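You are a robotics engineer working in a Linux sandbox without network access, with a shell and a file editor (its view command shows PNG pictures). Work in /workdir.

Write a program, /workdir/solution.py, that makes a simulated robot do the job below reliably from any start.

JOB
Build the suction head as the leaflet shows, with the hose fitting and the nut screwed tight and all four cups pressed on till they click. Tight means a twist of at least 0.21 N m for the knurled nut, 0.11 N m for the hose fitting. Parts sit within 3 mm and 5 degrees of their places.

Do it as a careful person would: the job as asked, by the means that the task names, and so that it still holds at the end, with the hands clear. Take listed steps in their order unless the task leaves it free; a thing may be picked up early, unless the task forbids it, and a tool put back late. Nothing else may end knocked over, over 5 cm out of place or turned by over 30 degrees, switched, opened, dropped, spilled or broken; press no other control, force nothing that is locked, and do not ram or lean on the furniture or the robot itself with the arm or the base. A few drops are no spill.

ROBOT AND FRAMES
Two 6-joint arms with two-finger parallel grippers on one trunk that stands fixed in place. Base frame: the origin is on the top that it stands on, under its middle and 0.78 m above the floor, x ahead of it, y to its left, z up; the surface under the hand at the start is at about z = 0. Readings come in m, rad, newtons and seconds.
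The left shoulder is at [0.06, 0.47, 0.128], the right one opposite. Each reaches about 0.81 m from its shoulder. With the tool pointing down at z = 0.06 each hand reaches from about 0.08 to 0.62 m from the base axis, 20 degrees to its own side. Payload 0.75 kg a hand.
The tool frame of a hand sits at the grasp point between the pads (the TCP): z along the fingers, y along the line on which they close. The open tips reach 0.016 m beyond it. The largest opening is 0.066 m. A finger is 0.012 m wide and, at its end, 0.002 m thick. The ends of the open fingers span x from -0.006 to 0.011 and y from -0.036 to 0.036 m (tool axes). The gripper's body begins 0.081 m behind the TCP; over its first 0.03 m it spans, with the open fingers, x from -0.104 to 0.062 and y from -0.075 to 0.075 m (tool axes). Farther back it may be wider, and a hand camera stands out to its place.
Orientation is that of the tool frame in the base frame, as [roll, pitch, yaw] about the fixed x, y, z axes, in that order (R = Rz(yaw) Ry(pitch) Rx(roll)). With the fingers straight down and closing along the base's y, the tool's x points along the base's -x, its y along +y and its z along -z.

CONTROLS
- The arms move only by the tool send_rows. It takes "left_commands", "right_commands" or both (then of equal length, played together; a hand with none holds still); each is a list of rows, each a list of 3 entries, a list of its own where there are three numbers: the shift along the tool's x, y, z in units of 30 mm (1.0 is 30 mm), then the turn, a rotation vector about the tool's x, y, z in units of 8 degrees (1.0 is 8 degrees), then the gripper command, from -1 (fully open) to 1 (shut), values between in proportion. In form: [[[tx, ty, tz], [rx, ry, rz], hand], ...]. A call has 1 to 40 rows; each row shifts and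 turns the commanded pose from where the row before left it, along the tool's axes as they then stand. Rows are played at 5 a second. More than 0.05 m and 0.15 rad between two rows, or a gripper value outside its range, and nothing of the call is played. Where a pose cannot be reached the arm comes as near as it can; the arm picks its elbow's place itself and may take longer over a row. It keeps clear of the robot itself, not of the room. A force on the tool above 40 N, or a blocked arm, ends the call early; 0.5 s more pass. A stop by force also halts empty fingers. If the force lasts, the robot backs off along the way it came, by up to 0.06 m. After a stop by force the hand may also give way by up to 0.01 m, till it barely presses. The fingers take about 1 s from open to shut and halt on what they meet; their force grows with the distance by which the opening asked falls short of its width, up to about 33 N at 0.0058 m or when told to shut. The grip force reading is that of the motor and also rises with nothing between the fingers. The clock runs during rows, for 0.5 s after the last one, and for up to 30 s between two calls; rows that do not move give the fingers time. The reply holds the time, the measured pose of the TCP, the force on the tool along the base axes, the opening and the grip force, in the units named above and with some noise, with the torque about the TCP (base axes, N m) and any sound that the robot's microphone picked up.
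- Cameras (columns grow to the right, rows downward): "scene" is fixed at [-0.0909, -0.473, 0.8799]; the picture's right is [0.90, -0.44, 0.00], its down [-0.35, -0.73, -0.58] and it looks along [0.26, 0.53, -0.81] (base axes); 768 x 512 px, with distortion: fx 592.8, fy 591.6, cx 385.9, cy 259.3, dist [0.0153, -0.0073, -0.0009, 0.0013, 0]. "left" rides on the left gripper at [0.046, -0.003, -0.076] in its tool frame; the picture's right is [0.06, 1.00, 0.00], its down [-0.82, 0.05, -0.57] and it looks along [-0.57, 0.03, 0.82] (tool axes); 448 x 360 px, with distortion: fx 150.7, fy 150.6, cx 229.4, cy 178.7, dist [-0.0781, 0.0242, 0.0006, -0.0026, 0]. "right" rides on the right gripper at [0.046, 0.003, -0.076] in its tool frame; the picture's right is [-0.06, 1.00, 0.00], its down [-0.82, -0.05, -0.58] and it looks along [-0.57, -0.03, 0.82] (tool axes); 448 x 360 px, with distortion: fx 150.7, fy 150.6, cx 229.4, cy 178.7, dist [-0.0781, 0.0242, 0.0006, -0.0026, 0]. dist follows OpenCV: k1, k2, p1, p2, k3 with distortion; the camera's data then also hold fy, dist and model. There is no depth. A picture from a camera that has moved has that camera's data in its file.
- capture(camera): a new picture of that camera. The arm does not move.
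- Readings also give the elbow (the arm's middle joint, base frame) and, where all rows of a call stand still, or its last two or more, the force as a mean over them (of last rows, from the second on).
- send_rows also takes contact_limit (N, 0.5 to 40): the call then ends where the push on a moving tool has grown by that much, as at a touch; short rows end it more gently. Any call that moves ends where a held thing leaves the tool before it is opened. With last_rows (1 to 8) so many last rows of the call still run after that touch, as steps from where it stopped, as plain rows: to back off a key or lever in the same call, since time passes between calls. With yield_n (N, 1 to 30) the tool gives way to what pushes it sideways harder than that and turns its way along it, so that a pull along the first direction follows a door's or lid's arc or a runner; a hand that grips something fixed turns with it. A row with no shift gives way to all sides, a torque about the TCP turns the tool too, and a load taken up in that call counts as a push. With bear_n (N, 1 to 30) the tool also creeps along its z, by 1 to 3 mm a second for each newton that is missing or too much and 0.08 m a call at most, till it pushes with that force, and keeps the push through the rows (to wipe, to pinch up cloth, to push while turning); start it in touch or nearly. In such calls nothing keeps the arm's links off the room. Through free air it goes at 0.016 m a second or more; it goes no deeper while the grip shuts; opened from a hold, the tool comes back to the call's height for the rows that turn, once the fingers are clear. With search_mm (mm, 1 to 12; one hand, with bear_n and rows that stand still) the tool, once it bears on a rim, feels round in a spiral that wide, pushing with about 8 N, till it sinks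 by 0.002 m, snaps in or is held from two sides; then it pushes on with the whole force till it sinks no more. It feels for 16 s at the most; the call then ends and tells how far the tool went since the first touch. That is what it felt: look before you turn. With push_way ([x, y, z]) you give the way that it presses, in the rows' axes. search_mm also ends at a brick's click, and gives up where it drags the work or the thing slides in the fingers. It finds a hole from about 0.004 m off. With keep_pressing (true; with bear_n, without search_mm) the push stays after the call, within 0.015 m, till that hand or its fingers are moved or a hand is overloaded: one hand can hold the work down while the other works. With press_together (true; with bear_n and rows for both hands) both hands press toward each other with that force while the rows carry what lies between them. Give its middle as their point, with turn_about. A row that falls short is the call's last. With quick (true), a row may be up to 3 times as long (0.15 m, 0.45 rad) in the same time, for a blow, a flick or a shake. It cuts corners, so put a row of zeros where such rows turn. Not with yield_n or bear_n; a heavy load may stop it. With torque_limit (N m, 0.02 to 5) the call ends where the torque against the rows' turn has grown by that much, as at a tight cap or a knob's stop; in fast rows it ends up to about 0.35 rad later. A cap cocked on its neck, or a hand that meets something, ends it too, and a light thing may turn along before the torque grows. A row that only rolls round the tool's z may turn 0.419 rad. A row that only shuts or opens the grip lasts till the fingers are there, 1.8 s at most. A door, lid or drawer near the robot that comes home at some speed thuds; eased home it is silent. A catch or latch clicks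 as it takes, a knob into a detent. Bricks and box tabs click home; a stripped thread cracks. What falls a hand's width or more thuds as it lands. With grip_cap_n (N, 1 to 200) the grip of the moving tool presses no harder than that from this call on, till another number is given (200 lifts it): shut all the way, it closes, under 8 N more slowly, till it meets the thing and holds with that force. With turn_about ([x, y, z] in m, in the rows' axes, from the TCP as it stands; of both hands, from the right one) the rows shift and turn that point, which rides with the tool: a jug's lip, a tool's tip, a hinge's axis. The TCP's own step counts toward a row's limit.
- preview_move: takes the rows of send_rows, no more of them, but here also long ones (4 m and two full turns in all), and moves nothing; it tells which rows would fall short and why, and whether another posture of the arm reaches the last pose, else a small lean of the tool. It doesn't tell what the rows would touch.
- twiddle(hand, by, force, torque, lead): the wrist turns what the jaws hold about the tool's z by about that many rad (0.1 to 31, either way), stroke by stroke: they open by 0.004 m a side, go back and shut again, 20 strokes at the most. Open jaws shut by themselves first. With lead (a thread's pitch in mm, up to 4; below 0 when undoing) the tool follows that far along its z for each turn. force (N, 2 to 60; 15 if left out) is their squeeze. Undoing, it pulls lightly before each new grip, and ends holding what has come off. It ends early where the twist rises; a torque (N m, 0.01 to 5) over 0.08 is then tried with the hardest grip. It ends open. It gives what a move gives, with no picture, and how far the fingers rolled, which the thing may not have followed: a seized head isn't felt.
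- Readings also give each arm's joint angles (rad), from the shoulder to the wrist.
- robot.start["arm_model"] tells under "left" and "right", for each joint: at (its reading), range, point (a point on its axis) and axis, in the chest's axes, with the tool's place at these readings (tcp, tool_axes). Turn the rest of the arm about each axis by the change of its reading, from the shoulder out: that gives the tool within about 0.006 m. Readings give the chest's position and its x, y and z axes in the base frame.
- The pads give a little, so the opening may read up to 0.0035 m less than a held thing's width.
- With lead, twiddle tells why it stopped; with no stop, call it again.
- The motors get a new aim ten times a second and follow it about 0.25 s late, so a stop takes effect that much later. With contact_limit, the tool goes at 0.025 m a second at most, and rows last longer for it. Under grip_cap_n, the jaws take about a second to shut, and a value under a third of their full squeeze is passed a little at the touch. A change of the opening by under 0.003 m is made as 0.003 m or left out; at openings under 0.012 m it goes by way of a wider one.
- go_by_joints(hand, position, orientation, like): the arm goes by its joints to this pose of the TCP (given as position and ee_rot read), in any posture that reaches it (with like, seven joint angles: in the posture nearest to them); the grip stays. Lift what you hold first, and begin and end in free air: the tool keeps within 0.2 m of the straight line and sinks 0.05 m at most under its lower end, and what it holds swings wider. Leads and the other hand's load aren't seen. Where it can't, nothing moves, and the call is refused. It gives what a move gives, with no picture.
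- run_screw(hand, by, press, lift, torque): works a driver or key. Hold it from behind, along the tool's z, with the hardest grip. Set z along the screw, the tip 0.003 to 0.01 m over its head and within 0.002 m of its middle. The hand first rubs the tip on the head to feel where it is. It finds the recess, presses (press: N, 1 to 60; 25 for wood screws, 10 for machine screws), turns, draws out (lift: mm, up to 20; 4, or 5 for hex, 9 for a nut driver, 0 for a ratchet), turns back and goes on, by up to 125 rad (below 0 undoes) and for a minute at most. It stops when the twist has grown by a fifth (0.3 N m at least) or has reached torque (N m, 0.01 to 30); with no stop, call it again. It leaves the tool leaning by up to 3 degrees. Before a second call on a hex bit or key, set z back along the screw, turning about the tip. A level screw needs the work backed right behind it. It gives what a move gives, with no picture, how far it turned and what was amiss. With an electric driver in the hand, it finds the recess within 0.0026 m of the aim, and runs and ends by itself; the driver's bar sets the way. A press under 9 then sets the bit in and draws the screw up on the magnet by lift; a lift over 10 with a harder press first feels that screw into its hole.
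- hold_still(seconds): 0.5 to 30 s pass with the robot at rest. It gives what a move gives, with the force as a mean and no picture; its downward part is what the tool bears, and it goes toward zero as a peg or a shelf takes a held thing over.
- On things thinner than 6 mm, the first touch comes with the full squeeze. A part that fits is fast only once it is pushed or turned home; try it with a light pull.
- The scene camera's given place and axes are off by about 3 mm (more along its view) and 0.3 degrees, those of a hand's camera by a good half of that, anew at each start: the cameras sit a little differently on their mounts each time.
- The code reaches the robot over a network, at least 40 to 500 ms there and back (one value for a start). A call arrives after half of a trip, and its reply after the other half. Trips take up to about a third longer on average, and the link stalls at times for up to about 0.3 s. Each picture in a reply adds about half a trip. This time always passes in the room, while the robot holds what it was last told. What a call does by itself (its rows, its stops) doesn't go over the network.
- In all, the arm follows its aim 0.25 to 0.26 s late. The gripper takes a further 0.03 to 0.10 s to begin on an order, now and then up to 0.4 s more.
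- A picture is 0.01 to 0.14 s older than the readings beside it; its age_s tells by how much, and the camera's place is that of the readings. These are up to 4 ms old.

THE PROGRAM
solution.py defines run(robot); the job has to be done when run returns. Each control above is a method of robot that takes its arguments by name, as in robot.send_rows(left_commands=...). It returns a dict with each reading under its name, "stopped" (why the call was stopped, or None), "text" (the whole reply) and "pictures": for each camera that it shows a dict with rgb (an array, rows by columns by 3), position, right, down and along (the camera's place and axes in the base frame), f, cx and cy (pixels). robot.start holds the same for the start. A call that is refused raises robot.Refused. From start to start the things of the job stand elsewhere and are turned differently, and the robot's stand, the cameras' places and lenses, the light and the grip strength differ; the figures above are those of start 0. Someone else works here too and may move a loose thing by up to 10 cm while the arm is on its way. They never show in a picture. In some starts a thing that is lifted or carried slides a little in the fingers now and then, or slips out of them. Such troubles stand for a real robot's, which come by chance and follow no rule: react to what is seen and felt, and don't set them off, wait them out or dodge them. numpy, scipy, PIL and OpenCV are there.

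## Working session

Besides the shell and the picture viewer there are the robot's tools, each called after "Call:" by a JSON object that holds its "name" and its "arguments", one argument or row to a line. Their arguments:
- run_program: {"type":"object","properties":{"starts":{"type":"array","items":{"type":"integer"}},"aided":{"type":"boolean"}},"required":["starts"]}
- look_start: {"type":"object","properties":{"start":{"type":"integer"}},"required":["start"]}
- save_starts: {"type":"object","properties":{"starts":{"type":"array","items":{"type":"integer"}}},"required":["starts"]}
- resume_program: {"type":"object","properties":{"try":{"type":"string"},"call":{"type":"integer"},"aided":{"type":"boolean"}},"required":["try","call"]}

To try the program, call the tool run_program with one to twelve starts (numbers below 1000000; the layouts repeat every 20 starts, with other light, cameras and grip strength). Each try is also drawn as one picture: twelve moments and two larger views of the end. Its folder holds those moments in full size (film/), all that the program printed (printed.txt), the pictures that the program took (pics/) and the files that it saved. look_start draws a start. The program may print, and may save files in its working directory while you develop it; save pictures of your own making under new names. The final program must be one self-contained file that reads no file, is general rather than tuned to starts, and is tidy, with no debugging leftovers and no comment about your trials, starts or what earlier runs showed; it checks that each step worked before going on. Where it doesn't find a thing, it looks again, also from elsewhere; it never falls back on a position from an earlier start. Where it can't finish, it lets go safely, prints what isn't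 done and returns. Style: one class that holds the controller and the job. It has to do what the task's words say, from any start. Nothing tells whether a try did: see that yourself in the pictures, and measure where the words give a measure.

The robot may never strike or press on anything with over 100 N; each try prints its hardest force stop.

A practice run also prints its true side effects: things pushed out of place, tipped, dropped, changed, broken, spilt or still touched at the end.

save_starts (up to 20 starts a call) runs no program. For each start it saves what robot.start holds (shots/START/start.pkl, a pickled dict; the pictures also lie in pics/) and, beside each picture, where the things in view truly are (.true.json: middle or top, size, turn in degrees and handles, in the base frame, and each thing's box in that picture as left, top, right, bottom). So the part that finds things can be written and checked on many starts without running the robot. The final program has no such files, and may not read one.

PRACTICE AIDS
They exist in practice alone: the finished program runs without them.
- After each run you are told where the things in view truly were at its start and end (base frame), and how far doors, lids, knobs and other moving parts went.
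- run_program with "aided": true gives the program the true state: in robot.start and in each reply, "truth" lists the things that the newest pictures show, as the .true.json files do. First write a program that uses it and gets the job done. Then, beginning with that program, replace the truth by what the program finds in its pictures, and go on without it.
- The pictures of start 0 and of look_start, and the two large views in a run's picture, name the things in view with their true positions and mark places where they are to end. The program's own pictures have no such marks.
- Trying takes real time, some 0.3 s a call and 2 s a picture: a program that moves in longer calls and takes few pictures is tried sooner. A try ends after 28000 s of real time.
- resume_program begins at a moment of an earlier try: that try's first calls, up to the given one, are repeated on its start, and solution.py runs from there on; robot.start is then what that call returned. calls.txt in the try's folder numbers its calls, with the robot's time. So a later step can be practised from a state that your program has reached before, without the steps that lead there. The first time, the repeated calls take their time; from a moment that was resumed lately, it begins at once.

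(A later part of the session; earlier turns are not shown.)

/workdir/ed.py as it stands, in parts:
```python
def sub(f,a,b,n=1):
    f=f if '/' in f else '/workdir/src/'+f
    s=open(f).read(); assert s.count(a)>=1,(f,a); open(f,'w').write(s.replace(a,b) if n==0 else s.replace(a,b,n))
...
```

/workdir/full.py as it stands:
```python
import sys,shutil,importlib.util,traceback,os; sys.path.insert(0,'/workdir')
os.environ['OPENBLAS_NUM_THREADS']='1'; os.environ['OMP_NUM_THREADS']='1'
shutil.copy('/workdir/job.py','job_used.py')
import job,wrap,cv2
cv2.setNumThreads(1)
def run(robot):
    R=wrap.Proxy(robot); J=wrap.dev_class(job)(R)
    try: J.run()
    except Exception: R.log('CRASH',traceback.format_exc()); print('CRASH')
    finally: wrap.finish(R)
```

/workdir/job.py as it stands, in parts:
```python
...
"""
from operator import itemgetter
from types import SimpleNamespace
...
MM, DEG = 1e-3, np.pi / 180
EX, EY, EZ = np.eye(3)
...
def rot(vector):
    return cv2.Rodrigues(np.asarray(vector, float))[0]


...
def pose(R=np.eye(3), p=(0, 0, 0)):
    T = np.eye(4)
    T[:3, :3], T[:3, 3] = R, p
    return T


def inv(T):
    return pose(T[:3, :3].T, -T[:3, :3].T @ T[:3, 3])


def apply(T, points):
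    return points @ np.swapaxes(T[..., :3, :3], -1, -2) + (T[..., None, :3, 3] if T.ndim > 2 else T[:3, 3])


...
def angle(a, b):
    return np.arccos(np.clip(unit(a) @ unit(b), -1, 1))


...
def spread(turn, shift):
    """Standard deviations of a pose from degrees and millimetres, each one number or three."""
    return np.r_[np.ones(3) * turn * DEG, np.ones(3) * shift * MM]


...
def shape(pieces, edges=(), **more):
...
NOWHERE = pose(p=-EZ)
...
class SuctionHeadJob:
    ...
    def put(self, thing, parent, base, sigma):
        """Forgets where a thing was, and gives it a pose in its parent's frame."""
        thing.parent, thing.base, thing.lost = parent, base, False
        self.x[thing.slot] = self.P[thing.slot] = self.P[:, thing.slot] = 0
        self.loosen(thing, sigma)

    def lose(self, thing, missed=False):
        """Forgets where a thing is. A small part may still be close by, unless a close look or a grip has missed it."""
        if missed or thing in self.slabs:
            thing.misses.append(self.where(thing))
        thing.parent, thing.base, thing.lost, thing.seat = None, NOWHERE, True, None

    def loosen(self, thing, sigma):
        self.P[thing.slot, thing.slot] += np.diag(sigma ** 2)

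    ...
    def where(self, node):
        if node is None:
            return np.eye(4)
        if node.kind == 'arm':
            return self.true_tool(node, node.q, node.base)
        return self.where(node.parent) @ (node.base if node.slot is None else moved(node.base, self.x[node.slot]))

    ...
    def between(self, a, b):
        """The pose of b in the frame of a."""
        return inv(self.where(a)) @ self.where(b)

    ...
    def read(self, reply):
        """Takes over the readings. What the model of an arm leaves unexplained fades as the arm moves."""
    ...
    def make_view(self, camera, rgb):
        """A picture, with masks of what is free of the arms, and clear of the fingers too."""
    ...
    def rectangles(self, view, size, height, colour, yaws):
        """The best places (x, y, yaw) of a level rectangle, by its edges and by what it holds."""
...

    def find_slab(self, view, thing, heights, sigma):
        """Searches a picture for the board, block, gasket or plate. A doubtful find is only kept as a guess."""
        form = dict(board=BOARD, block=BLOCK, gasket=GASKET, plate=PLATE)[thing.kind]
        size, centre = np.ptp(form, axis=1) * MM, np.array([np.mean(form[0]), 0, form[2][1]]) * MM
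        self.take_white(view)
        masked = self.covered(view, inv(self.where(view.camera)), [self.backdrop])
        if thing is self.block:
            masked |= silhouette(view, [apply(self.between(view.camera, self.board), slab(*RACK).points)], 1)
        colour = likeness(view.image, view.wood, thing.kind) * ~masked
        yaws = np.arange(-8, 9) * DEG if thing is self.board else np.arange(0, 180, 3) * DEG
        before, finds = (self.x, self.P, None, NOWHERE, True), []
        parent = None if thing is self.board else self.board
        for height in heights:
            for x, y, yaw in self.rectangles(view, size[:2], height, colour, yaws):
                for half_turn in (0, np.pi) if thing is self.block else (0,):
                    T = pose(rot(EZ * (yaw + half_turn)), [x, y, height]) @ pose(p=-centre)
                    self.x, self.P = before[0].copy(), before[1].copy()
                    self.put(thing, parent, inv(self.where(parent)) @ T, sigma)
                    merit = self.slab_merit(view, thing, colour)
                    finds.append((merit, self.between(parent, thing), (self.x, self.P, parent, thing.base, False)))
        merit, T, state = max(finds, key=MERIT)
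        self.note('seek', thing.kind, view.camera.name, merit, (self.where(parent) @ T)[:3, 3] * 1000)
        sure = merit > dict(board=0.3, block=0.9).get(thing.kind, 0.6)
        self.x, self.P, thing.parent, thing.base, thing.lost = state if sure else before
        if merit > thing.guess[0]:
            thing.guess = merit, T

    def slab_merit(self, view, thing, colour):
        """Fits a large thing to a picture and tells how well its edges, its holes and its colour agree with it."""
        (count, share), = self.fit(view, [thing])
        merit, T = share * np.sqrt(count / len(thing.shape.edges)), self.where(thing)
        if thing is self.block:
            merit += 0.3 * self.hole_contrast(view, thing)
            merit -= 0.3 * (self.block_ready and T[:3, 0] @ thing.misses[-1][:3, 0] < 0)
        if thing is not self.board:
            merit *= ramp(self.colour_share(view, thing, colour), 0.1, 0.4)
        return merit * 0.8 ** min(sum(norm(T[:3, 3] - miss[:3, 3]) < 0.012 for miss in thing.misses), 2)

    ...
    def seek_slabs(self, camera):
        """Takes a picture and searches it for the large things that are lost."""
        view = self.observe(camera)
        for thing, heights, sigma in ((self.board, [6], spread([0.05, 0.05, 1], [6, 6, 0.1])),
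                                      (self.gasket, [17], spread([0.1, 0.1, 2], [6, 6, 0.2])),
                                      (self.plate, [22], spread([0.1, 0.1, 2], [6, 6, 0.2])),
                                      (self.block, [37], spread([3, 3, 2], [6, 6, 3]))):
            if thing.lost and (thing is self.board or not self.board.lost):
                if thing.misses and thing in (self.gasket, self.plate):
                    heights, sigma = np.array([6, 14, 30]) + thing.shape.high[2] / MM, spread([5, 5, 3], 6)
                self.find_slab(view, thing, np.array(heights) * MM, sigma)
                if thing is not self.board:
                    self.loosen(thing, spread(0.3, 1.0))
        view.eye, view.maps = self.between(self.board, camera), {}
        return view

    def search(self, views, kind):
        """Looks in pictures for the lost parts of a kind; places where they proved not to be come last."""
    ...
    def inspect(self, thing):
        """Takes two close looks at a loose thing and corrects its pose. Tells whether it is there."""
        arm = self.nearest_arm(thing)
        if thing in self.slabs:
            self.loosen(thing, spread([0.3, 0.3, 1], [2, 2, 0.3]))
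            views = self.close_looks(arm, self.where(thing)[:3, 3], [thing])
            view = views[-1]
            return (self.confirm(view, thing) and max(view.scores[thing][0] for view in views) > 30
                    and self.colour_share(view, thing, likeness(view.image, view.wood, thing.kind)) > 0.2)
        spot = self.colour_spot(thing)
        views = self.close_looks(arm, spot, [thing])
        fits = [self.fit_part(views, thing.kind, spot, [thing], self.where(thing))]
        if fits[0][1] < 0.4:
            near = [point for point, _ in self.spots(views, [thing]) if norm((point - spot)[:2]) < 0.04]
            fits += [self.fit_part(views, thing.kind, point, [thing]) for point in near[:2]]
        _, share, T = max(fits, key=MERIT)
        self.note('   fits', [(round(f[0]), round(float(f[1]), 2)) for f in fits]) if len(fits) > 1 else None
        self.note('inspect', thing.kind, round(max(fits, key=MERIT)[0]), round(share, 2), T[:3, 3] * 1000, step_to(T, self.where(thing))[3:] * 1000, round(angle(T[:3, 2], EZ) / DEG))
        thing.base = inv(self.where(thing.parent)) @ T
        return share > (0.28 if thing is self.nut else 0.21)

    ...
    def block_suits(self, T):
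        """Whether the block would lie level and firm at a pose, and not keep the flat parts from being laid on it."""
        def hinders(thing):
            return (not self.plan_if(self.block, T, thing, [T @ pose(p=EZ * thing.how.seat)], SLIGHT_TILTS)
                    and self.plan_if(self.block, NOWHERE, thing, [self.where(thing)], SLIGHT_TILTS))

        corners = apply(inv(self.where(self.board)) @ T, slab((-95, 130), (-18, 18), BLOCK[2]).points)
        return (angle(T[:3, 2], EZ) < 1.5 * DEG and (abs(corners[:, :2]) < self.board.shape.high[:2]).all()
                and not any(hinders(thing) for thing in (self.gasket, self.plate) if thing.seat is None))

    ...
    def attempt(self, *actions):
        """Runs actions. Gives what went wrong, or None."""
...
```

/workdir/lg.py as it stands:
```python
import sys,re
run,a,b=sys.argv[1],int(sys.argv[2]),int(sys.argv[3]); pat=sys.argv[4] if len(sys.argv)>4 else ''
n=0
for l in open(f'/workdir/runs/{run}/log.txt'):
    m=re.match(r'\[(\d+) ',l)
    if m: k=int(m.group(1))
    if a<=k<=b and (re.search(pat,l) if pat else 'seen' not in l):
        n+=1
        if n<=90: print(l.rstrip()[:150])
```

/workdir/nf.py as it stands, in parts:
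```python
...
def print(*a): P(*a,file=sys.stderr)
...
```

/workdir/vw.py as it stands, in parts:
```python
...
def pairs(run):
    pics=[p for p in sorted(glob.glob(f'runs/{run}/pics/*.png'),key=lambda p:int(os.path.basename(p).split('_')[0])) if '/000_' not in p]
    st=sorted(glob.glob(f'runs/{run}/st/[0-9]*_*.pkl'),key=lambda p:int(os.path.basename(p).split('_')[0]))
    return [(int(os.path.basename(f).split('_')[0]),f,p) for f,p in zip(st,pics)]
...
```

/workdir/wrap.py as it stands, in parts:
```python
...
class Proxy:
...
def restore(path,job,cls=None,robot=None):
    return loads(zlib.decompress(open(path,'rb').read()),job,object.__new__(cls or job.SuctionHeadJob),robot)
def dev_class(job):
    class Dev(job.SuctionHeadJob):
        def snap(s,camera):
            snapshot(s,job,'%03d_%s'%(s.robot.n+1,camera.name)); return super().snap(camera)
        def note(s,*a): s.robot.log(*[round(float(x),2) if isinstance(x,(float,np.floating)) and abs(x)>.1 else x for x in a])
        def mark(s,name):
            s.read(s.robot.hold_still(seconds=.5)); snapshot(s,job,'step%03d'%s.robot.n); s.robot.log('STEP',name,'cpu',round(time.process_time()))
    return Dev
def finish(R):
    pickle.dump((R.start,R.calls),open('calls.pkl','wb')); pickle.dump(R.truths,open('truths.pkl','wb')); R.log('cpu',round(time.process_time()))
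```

View /workdir/v/a.png

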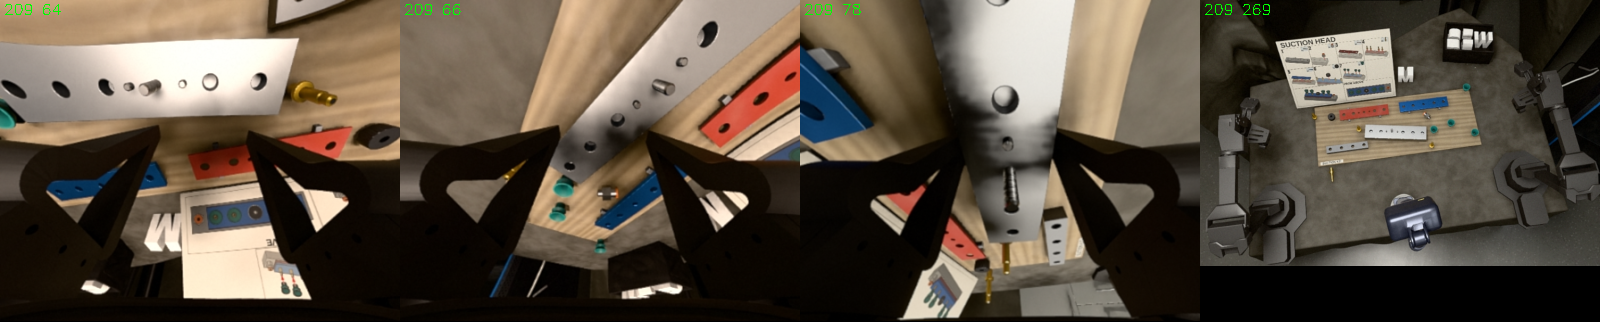

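```bash
cd /workdir && sed -n 1,40p src/c_find.py && python3 - <<'E'
from ed import *
sub('f_plan.py','''        if thing in self.slabs:
            self.loosen(thing, spread(1, 2))

    def move(''','''        if thing in self.slabs:
            self.put(thing, self.board, inv(self.where(self.board)) @ T, spread([0.2, 0.2, 1.5], [3, 3, 1.5]))

    def move(''')
sub('g_job.py','''        return (angle(T[:3, 2], EZ) < 1.5 * DEG and (abs(corners[:, :2]) < self.board.shape.high[:2]).all()
''','''        level = abs(T[2, 0]) < 1.5 * DEG and abs(T[2, 1]) < 2.5 * DEG
        return (level and (abs(corners[:, :2]) < self.board.shape.high[:2]).all()
''')
sub('c_find.py','''    def find_slab(self, view, thing, heights, sigma):
        """Searches a picture for the board, block, gasket or plate. A doubtful find is only kept as a guess."""
''','''    def find_slab(self, view, thing, heights, sigma):
        """Searches a picture for the board, block, gasket or plate. A doubtful find is only kept as a guess.

        Each height that its top may have comes with the angles at which it may lean sideways there.
        """
''')
sub('c_find.py','''        for height in heights:
            for x, y, yaw in self.rectangles(view, size[:2], height, colour, yaws):
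                for half_turn in (0, np.pi) if thing is self.block else (0,):
                    T = pose(rot(EZ * (yaw + half_turn)), [x, y, height]) @ pose(p=-centre)
                    self.x, self.P = before[0].copy(), before[1].copy()
                    self.put(thing, parent, inv(self.where(parent)) @ T, sigma)
''','''        for height, leans in heights.items():
            for x, y, yaw in self.rectangles(view, size[:2], height * MM, colour, yaws):
                for half_turn, lean in product((0, np.pi) if thing is self.block else (0,), leans):
                    R = rot(EZ * (yaw + half_turn)) @ rot(EX * lean * DEG)
                    T = pose(R, [x, y, height * MM]) @ pose(p=-centre)
                    self.x, self.P = before[0].copy(), before[1].copy()
                    self.put(thing, parent, inv(self.where(parent)) @ T, sigma)
                    self.loosen(thing, spread(12 * bool(lean), 0) * np.r_[abs(R[:, 0]), EX])
''')
sub('a_head.py','from operator import itemgetter','from itertools import product\nfrom operator import itemgetter')
between('e_look.py','''        for thing, heights, sigma in ((self.board''','''                if thing is not self.board:
                    self.loosen(thing, spread(0.3, 1.0))''','''        for thing, height, sigma in ((self.board, 6, spread([0.05, 0.05, 1], [6, 6, 0.1])),
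                                     (self.gasket, 17, spread([0.1, 0.1, 2], [6, 6, 0.2])),
                                     (self.plate, 22, spread([0.1, 0.1, 2], [6, 6, 0.2])),
                                     (self.block, 37, spread([3, 3, 2], [6, 6, 3]))):
            if thing.lost and (thing is self.board or not self.board.lost):
                if thing.misses and thing in (self.gasket, self.plate):
                    top = thing.shape.high[2] / MM
                    self.find_slab(view, thing, {6 + top: [0], 14 + top: [0, -45, 45], 30 + top: [0]},
                                   spread([5, 5, 3], 6))
                else:
                    self.find_slab(view, thing, {height: [0]}, sigma)
''')
E
./build.sh; cat > j7.py <<'E'
"""re-run seek for a lost slab on single pictures"""
import os; os.environ['OPENBLAS_NUM_THREADS']='1'
import sys,vw,job,wrap,cv2,numpy as np,re,time
from job import *
cv2.setNumThreads(1); np.set_printoptions(precision=0,suppress=True)
run,a,b,kind=sys.argv[1],int(sys.argv[2]),int(sys.argv[3]),sys.argv[4]
for n,f,p in vw.pairs(run):
    if a<=n<=b:
        J=wrap.restore(f,job); cam=re.search(r'_(\w+)\.pkl',os.path.basename(f)).group(1); c=J.scene if cam=='scene' else [x for x in J.arms if x.name==cam][0].camera
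        t=getattr(J,kind)
        if not t.lost: J.lose(t); t.misses[-1]=NOWHERE
        t.guess=(0,None); J.snap=lambda c:J.make_view(c,cv2.imread(p)[...,::-1].copy()); t0=time.process_time(); J.seek_slabs(c)
        if t.guess[1] is not None:
            T=J.where(J.board)@t.guess[1]; print(n,cam,round(t.guess[0],2),apply(T,t.shape.middle)*1000,T[:3,2]*100,f'{time.process_time()-t0:.1f}s')
E
python3 j7.py 043_start216 370 456 plate
```

```text
    # ------------------------------------------------------------ finding the large things

    def take_white(self, view):
        """Takes the colour of the board's wood, beside which all other colours are judged."""
        if self.board.lost:
            view.camera.wood = np.median(tint(view.image)[view.clear], 0) + WOOD_ON_TABLE
        else:
            xs, ys = np.meshgrid(np.linspace(-0.12, 0.12, 12), np.linspace(-0.32, 0.32, 30))
            points = apply(self.where(self.board), np.c_[xs.ravel(), ys.ravel(), np.full(xs.size, self.board_top)])
            points = points[self.visible(view, self.board, points)]
            if len(points) > 25:
                pixels = project(view.lens, apply(inv(self.where(view.camera)), points))
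                view.camera.wood = np.median(tint(sample(view.image, pixels[None]), 0.1)[0], 0)
        view.wood = view.camera.wood

    def rectangles(self, view, size, height, colour, yaws):
        """The best places (x, y, yaw) of a level rectangle, by its edges and by what it holds."""
        cell, count, middle = 4 * MM, 300, np.array([0.3, 0.0])
        axis = (np.arange(count) - count / 2) * cell
        points = np.stack([*np.meshgrid(axis + middle[0], axis + middle[1]), np.full((count, count), height)], -1)
        local = apply(inv(self.where(view.camera)), points)
        pixels = np.where(local[..., 2:] > 0, project(view.lens, local), -9)
        top = sample(blur(np.sqrt(view.image), 0.8), pixels)
        known = sample(view.clear.astype(np.float32), pixels)
        inner = (sample(colour, pixels) - 0.35) * known
        known = cv2.erode(known, np.ones((3, 3)))
        long, wide = np.round(np.array(size) / cell / 2).astype(int)
        found = []
        for yaw in yaws:
            M = cv2.getRotationMatrix2D((count / 2, count / 2), yaw / DEG, 1)
            colours, holds, valid = (cv2.warpAffine(a, M, (count, count)) for a in (top, inner, known))
            gx, gy = (cv2.transform(cv2.Sobel(colours, -1, a, 1 - a) ** 2, np.ones((1, 3))) for a in (1, 0))
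            ends = cv2.blur(cv2.dilate(valid * gx / (gx + 3 * gy + 0.04), np.ones((1, 2))), (2, 2 * wide))
            sides = cv2.blur(cv2.dilate(valid * gy / (gy + 3 * gx + 0.04), np.ones((2, 1))), (2 * long, 2))
            score = (np.roll(ends, long, 1) + np.roll(ends, -long, 1)) / 6 + cv2.blur(holds, (2 * long, 2 * wide))
            score += (np.roll(sides, wide, 0) + np.roll(sides, -wide, 0)) / 3
            _, best, _, at = cv2.minMaxLoc(score)
            found.append((best, *(middle + (cv2.invertAffineTransform(M) @ [*at, 1] - count / 2) * cell), yaw))
        places = []
372 scene 0.83 [233. -90.  29.] [-74.  -1.  68.] 1.5s
374 right 0.77 [240. -98.  26.] [-74.  -0.  67.] 1.2s
376 right 0.73 [254. -91.  15.] [-96.  -0.  28.] 1.4s
378 scene 0.83 [233. -90.  29.] [-73.  -1.  68.] 1.4s
384 left 0.67 [240. -97.  25.] [-74.  -0.  68.] 1.2s
386 left 0.67 [239. -98.  26.] [-75.   0.  66.] 1.2s
388 left 0.59 [238. -93.  27.] [-73.   1.  68.] 1.3s
393 right 0.23 [575. -41.  26.] [11. 11. 99.] 1.1s
395 right 0.75 [240. -98.  24.] [-74.   0.  68.] 1.2s
397 right 0.71 [239. -98.  24.] [-78.   0.  63.] 1.4s
399 right 0.59 [ 245. -117.   37.] [-70.   1.  71.] 1.3s
403 right 0.35 [240. -56.  27.] [-72.   5.  69.] 1.4s
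407 scene 0.67 [233. -90.  29.] [-74.  -1.  68.] 1.2s
409 left 0.56 [238. -96.  26.] [-75.  -1.  66.] 1.2s
411 left 0.59 [239. -95.  27.] [-75.  -1.  66.] 1.1s
413 left 0.69 [239. -97.  26.] [-74.  -1.  67.] 1.3s
415 left 0.45 [238. -98.  25.] [-74.   0.  68.] 1.1s
417 left 0.61 [240. -96.  26.] [-74.  -0.  67.] 1.3s
420 right 0.58 [ 228. -116.   43.] [-24.   8.  97.] 1.4s
422 right 0.65 [ 249. -124.   17.] [100.   0.   4.] 1.3s
424 right 0.69 [240. -98.  25.] [-74.   0.  67.] 1.3s
426 right 0.48 [239. -98.  25.] [-77.  -0.  63.] 1.1s
428 right 0.71 [ 242. -104.   32.] [-71.   2.  70.] 1.2s
433 right 0.71 [240. -98.  25.] [-74.  -0.  67.] 1.1s
435 scene 0.67 [234. -90.  29.] [-74.  -1.  68.] 1.1s
441 left 0.54 [240. -96.  27.] [-74.  -1.  67.] 1.1s
443 left 0.52 [240. -98.  24.] [-74.   1.  68.] 1.3s
445 left 0.57 [235. -84.  29.] [-90.   0.  44.] 1.3s
448 right 0.19 [575. -51.  22.] [21. 11. 97.] 0.9s
450 right 0.37 [ 241. -101.   27.] [-73.   1.  68.] 0.9s
452 right 0.63 [240. -98.  26.] [-74.   1.  67.] 1.5s
454 right 0.59 [240. -98.  23.] [-75.  -1.  66.] 1.6s
456 right 0.57 [ 245. -117.   38.] [-71.   1.  71.] 1.3s
```

```bash
cd /workdir && ls runs/043_start216/st/step3* runs/043_start216/st/step4*; sed -n 366,370p runs/043_start216/calls.txt | cut -c1-150; cat > res.py <<'E'
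import sys,shutil,traceback,os; sys.path.insert(0,'/workdir')
os.environ['OPENBLAS_NUM_THREADS']='1'; os.environ['OMP_NUM_THREADS']='1'
shutil.copy('/workdir/job.py','job_used.py')
import job,wrap,cv2
cv2.setNumThreads(1)
RUN,N=open('/workdir/res.txt').read().split(); N=int(N)
class Res(wrap.dev_class(job)):
    def steps_left(s):
        left=super().steps_left(); return left if s.robot.n<N+260 and left[0][0]!='put on the nut' else []
def run(robot):
    R=wrap.Proxy(robot,N); J=wrap.restore(f'/workdir/runs/{RUN}/st/step{N:03d}.pkl',job,Res,R)
    try: J.attempt(J.recover); J.run()
    except BaseException: R.log('CRASH',traceback.format_exc()); print('CRASH')
    finally: wrap.finish(R)
E
echo "043_start216 368" > res.txt; cp res.py solution.py
```

```text
runs/043_start216/st/step313.pkl
runs/043_start216/st/step347.pkl
runs/043_start216/st/step368.pkl
runs/043_start216/st/step401.pkl
366 754.2 s send_rows
367 756.1 s send_rows
368 757.4 s hold_still
369 758.8 s send_rows
370 760.8 s send_rows
```

Call:
{"name": "resume_program", "arguments": {
  "try": "043_start216",
  "call": 368
}}

```text
start 216: the program ran to its end; ended at 1442 s after 327 calls; force stops 0; side effects: none; picture: runs/044_start216/film.png
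truly, at the start (base frame, m): manifold block middle [0.282, -0.113, 0.037], turned -90.0 degrees; fibre gasket middle [0.417, 0.057, 0.016], turned -90.0 degrees; clamp plate middle [0.417, -0.193, 0.018], turned -90.0 degrees; cup stem middle [0.229, 0.203, 0.034], turned -113.0 degrees; cup stem middle [0.351, -0.094, 0.034], turned 82.0 degrees; cup stem middle [0.348, 0.082, 0.034], turned 82.0 degrees; cup stem middle [0.348, 0.247, 0.034], turned 45.0 degrees; bellows cup middle [0.485, -0.404, 0.012], turned 108.0 degrees; bellows cup middle [0.353, -0.316, 0.019], turned 174.0 degrees; bellows cup middle [0.347, -0.232, 0.019], turned 176.0 degrees; bellows cup middle [0.416, -0.351, 0.019], turned 24.0 degrees; knurled nut middle [0.28, 0.247, 0.016], turned 27.0 degrees; hose fitting middle [0.485, -0.283, 0.011], turned -31.0 degrees; suction kit board middle [0.342, -0.068, 0.012], turned -90.0 degrees; suction head leaflet middle [0.575, 0.125, 0.133], turned -90.0 degrees; letter m middle [0.561, -0.138, 0.03], turned -98.0 degrees
truly, at the end (base frame, m): manifold block middle [0.282, -0.113, 0.037], turned -90.0 degrees; fibre gasket middle [0.283, -0.098, 0.039], turned -91.0 degrees; clamp plate middle [0.283, -0.099, 0.05], turned -91.0 degrees; cup stem middle [0.283, -0.055, 0.053], turned -126.0 degrees; cup stem middle [0.281, -0.183, 0.053], turned 78.0 degrees; cup stem middle [0.282, -0.142, 0.053], turned 116.0 degrees; cup stem middle [0.283, -0.015, 0.053], turned 11.0 degrees; bellows cup middle [0.485, -0.404, 0.012], turned 108.0 degrees; bellows cup middle [0.353, -0.316, 0.019], turned 174.0 degrees; bellows cup middle [0.347, -0.232, 0.019], turned 176.0 degrees; bellows cup middle [0.416, -0.351, 0.019], turned 24.0 degrees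; knurled nut middle [0.28, 0.247, 0.016], turned 27.0 degrees; hose fitting middle [0.281, -0.22, 0.047], turned -41.0 degrees; letter a middle [0.64, -0.414, 0.072], turned -11.0 degrees; letter w middle [0.659, -0.484, 0.072], turned -101.0 degrees; letter r middle [0.641, -0.354, 0.072], turned -101.0 degrees
The suction head is built.
```

```bash
cd /workdir && cp final_040.py solution.py && python3 lg.py 044_start216 368 700 | grep -v "shows\|spot\|approach\|load\|seek" | head -50
```

```text
[376 774s]    refit plate 152.0 0.76
[376 774s] make sure plate False False
[401 820s] STEP lay on the clamp plate cpu 6
[405 828s] drag plate right [-29.    7.8   0. ]
[419 864s]    refit plate 117.0 0.07167734192819193
[447 915s] drag plate right [-29.    7.8   0. ]
[461 951s]    refit plate 116.0 0.06827217548876027
[489 1004s]    refit plate 175.0 0.91
[489 1004s] drag plate right [-29.    7.8   0. ]
[503 1042s] drag plate right [-29.    7.8   0. ]
[517 1078s]    refit plate 116.0 0.0696329228214906
[545 1130s]    refit plate 177.0 0.93
[545 1130s] drag plate right [-29.    7.8   0. ]
[559 1167s] drag plate right [-29.    7.8   0. ]
[569 1195s] TROUBLE the plate cannot be brought to its place
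[570 1196s] STEP recover cpu 56
[598 1245s] STEP lay on the clamp plate cpu 58
[602 1253s] drag plate right [-33.8   9.1   0. ]
[616 1284s]    refit plate 185.0 0.23
[644 1335s] drag plate left [-60.   0.   0.]
[660 1382s] fetch plate right 2.49 0.00011459665254114654
[670 1400s]    shut 43.7
[670 1400s] take plate gap 0.0437 centred by -0.22
[681 1416s] line up plate
[688 1430s] sunk plate 0.95 0.0
[692 1435s] mounted plate [-0.1  1.1] -0.018391382157853187 [0.9 0.5 0.3]
[695 1442s] cpu 74
```

```bash
cd /workdir && python3 mkfinal.py; cp full.py solution.py; python3 dry.py 0 "range(20)" | cut -c1-60 | grep -vc " ok "
```

```text
UNUSED def __init__
attrs never read set()
2001 lines
0
```

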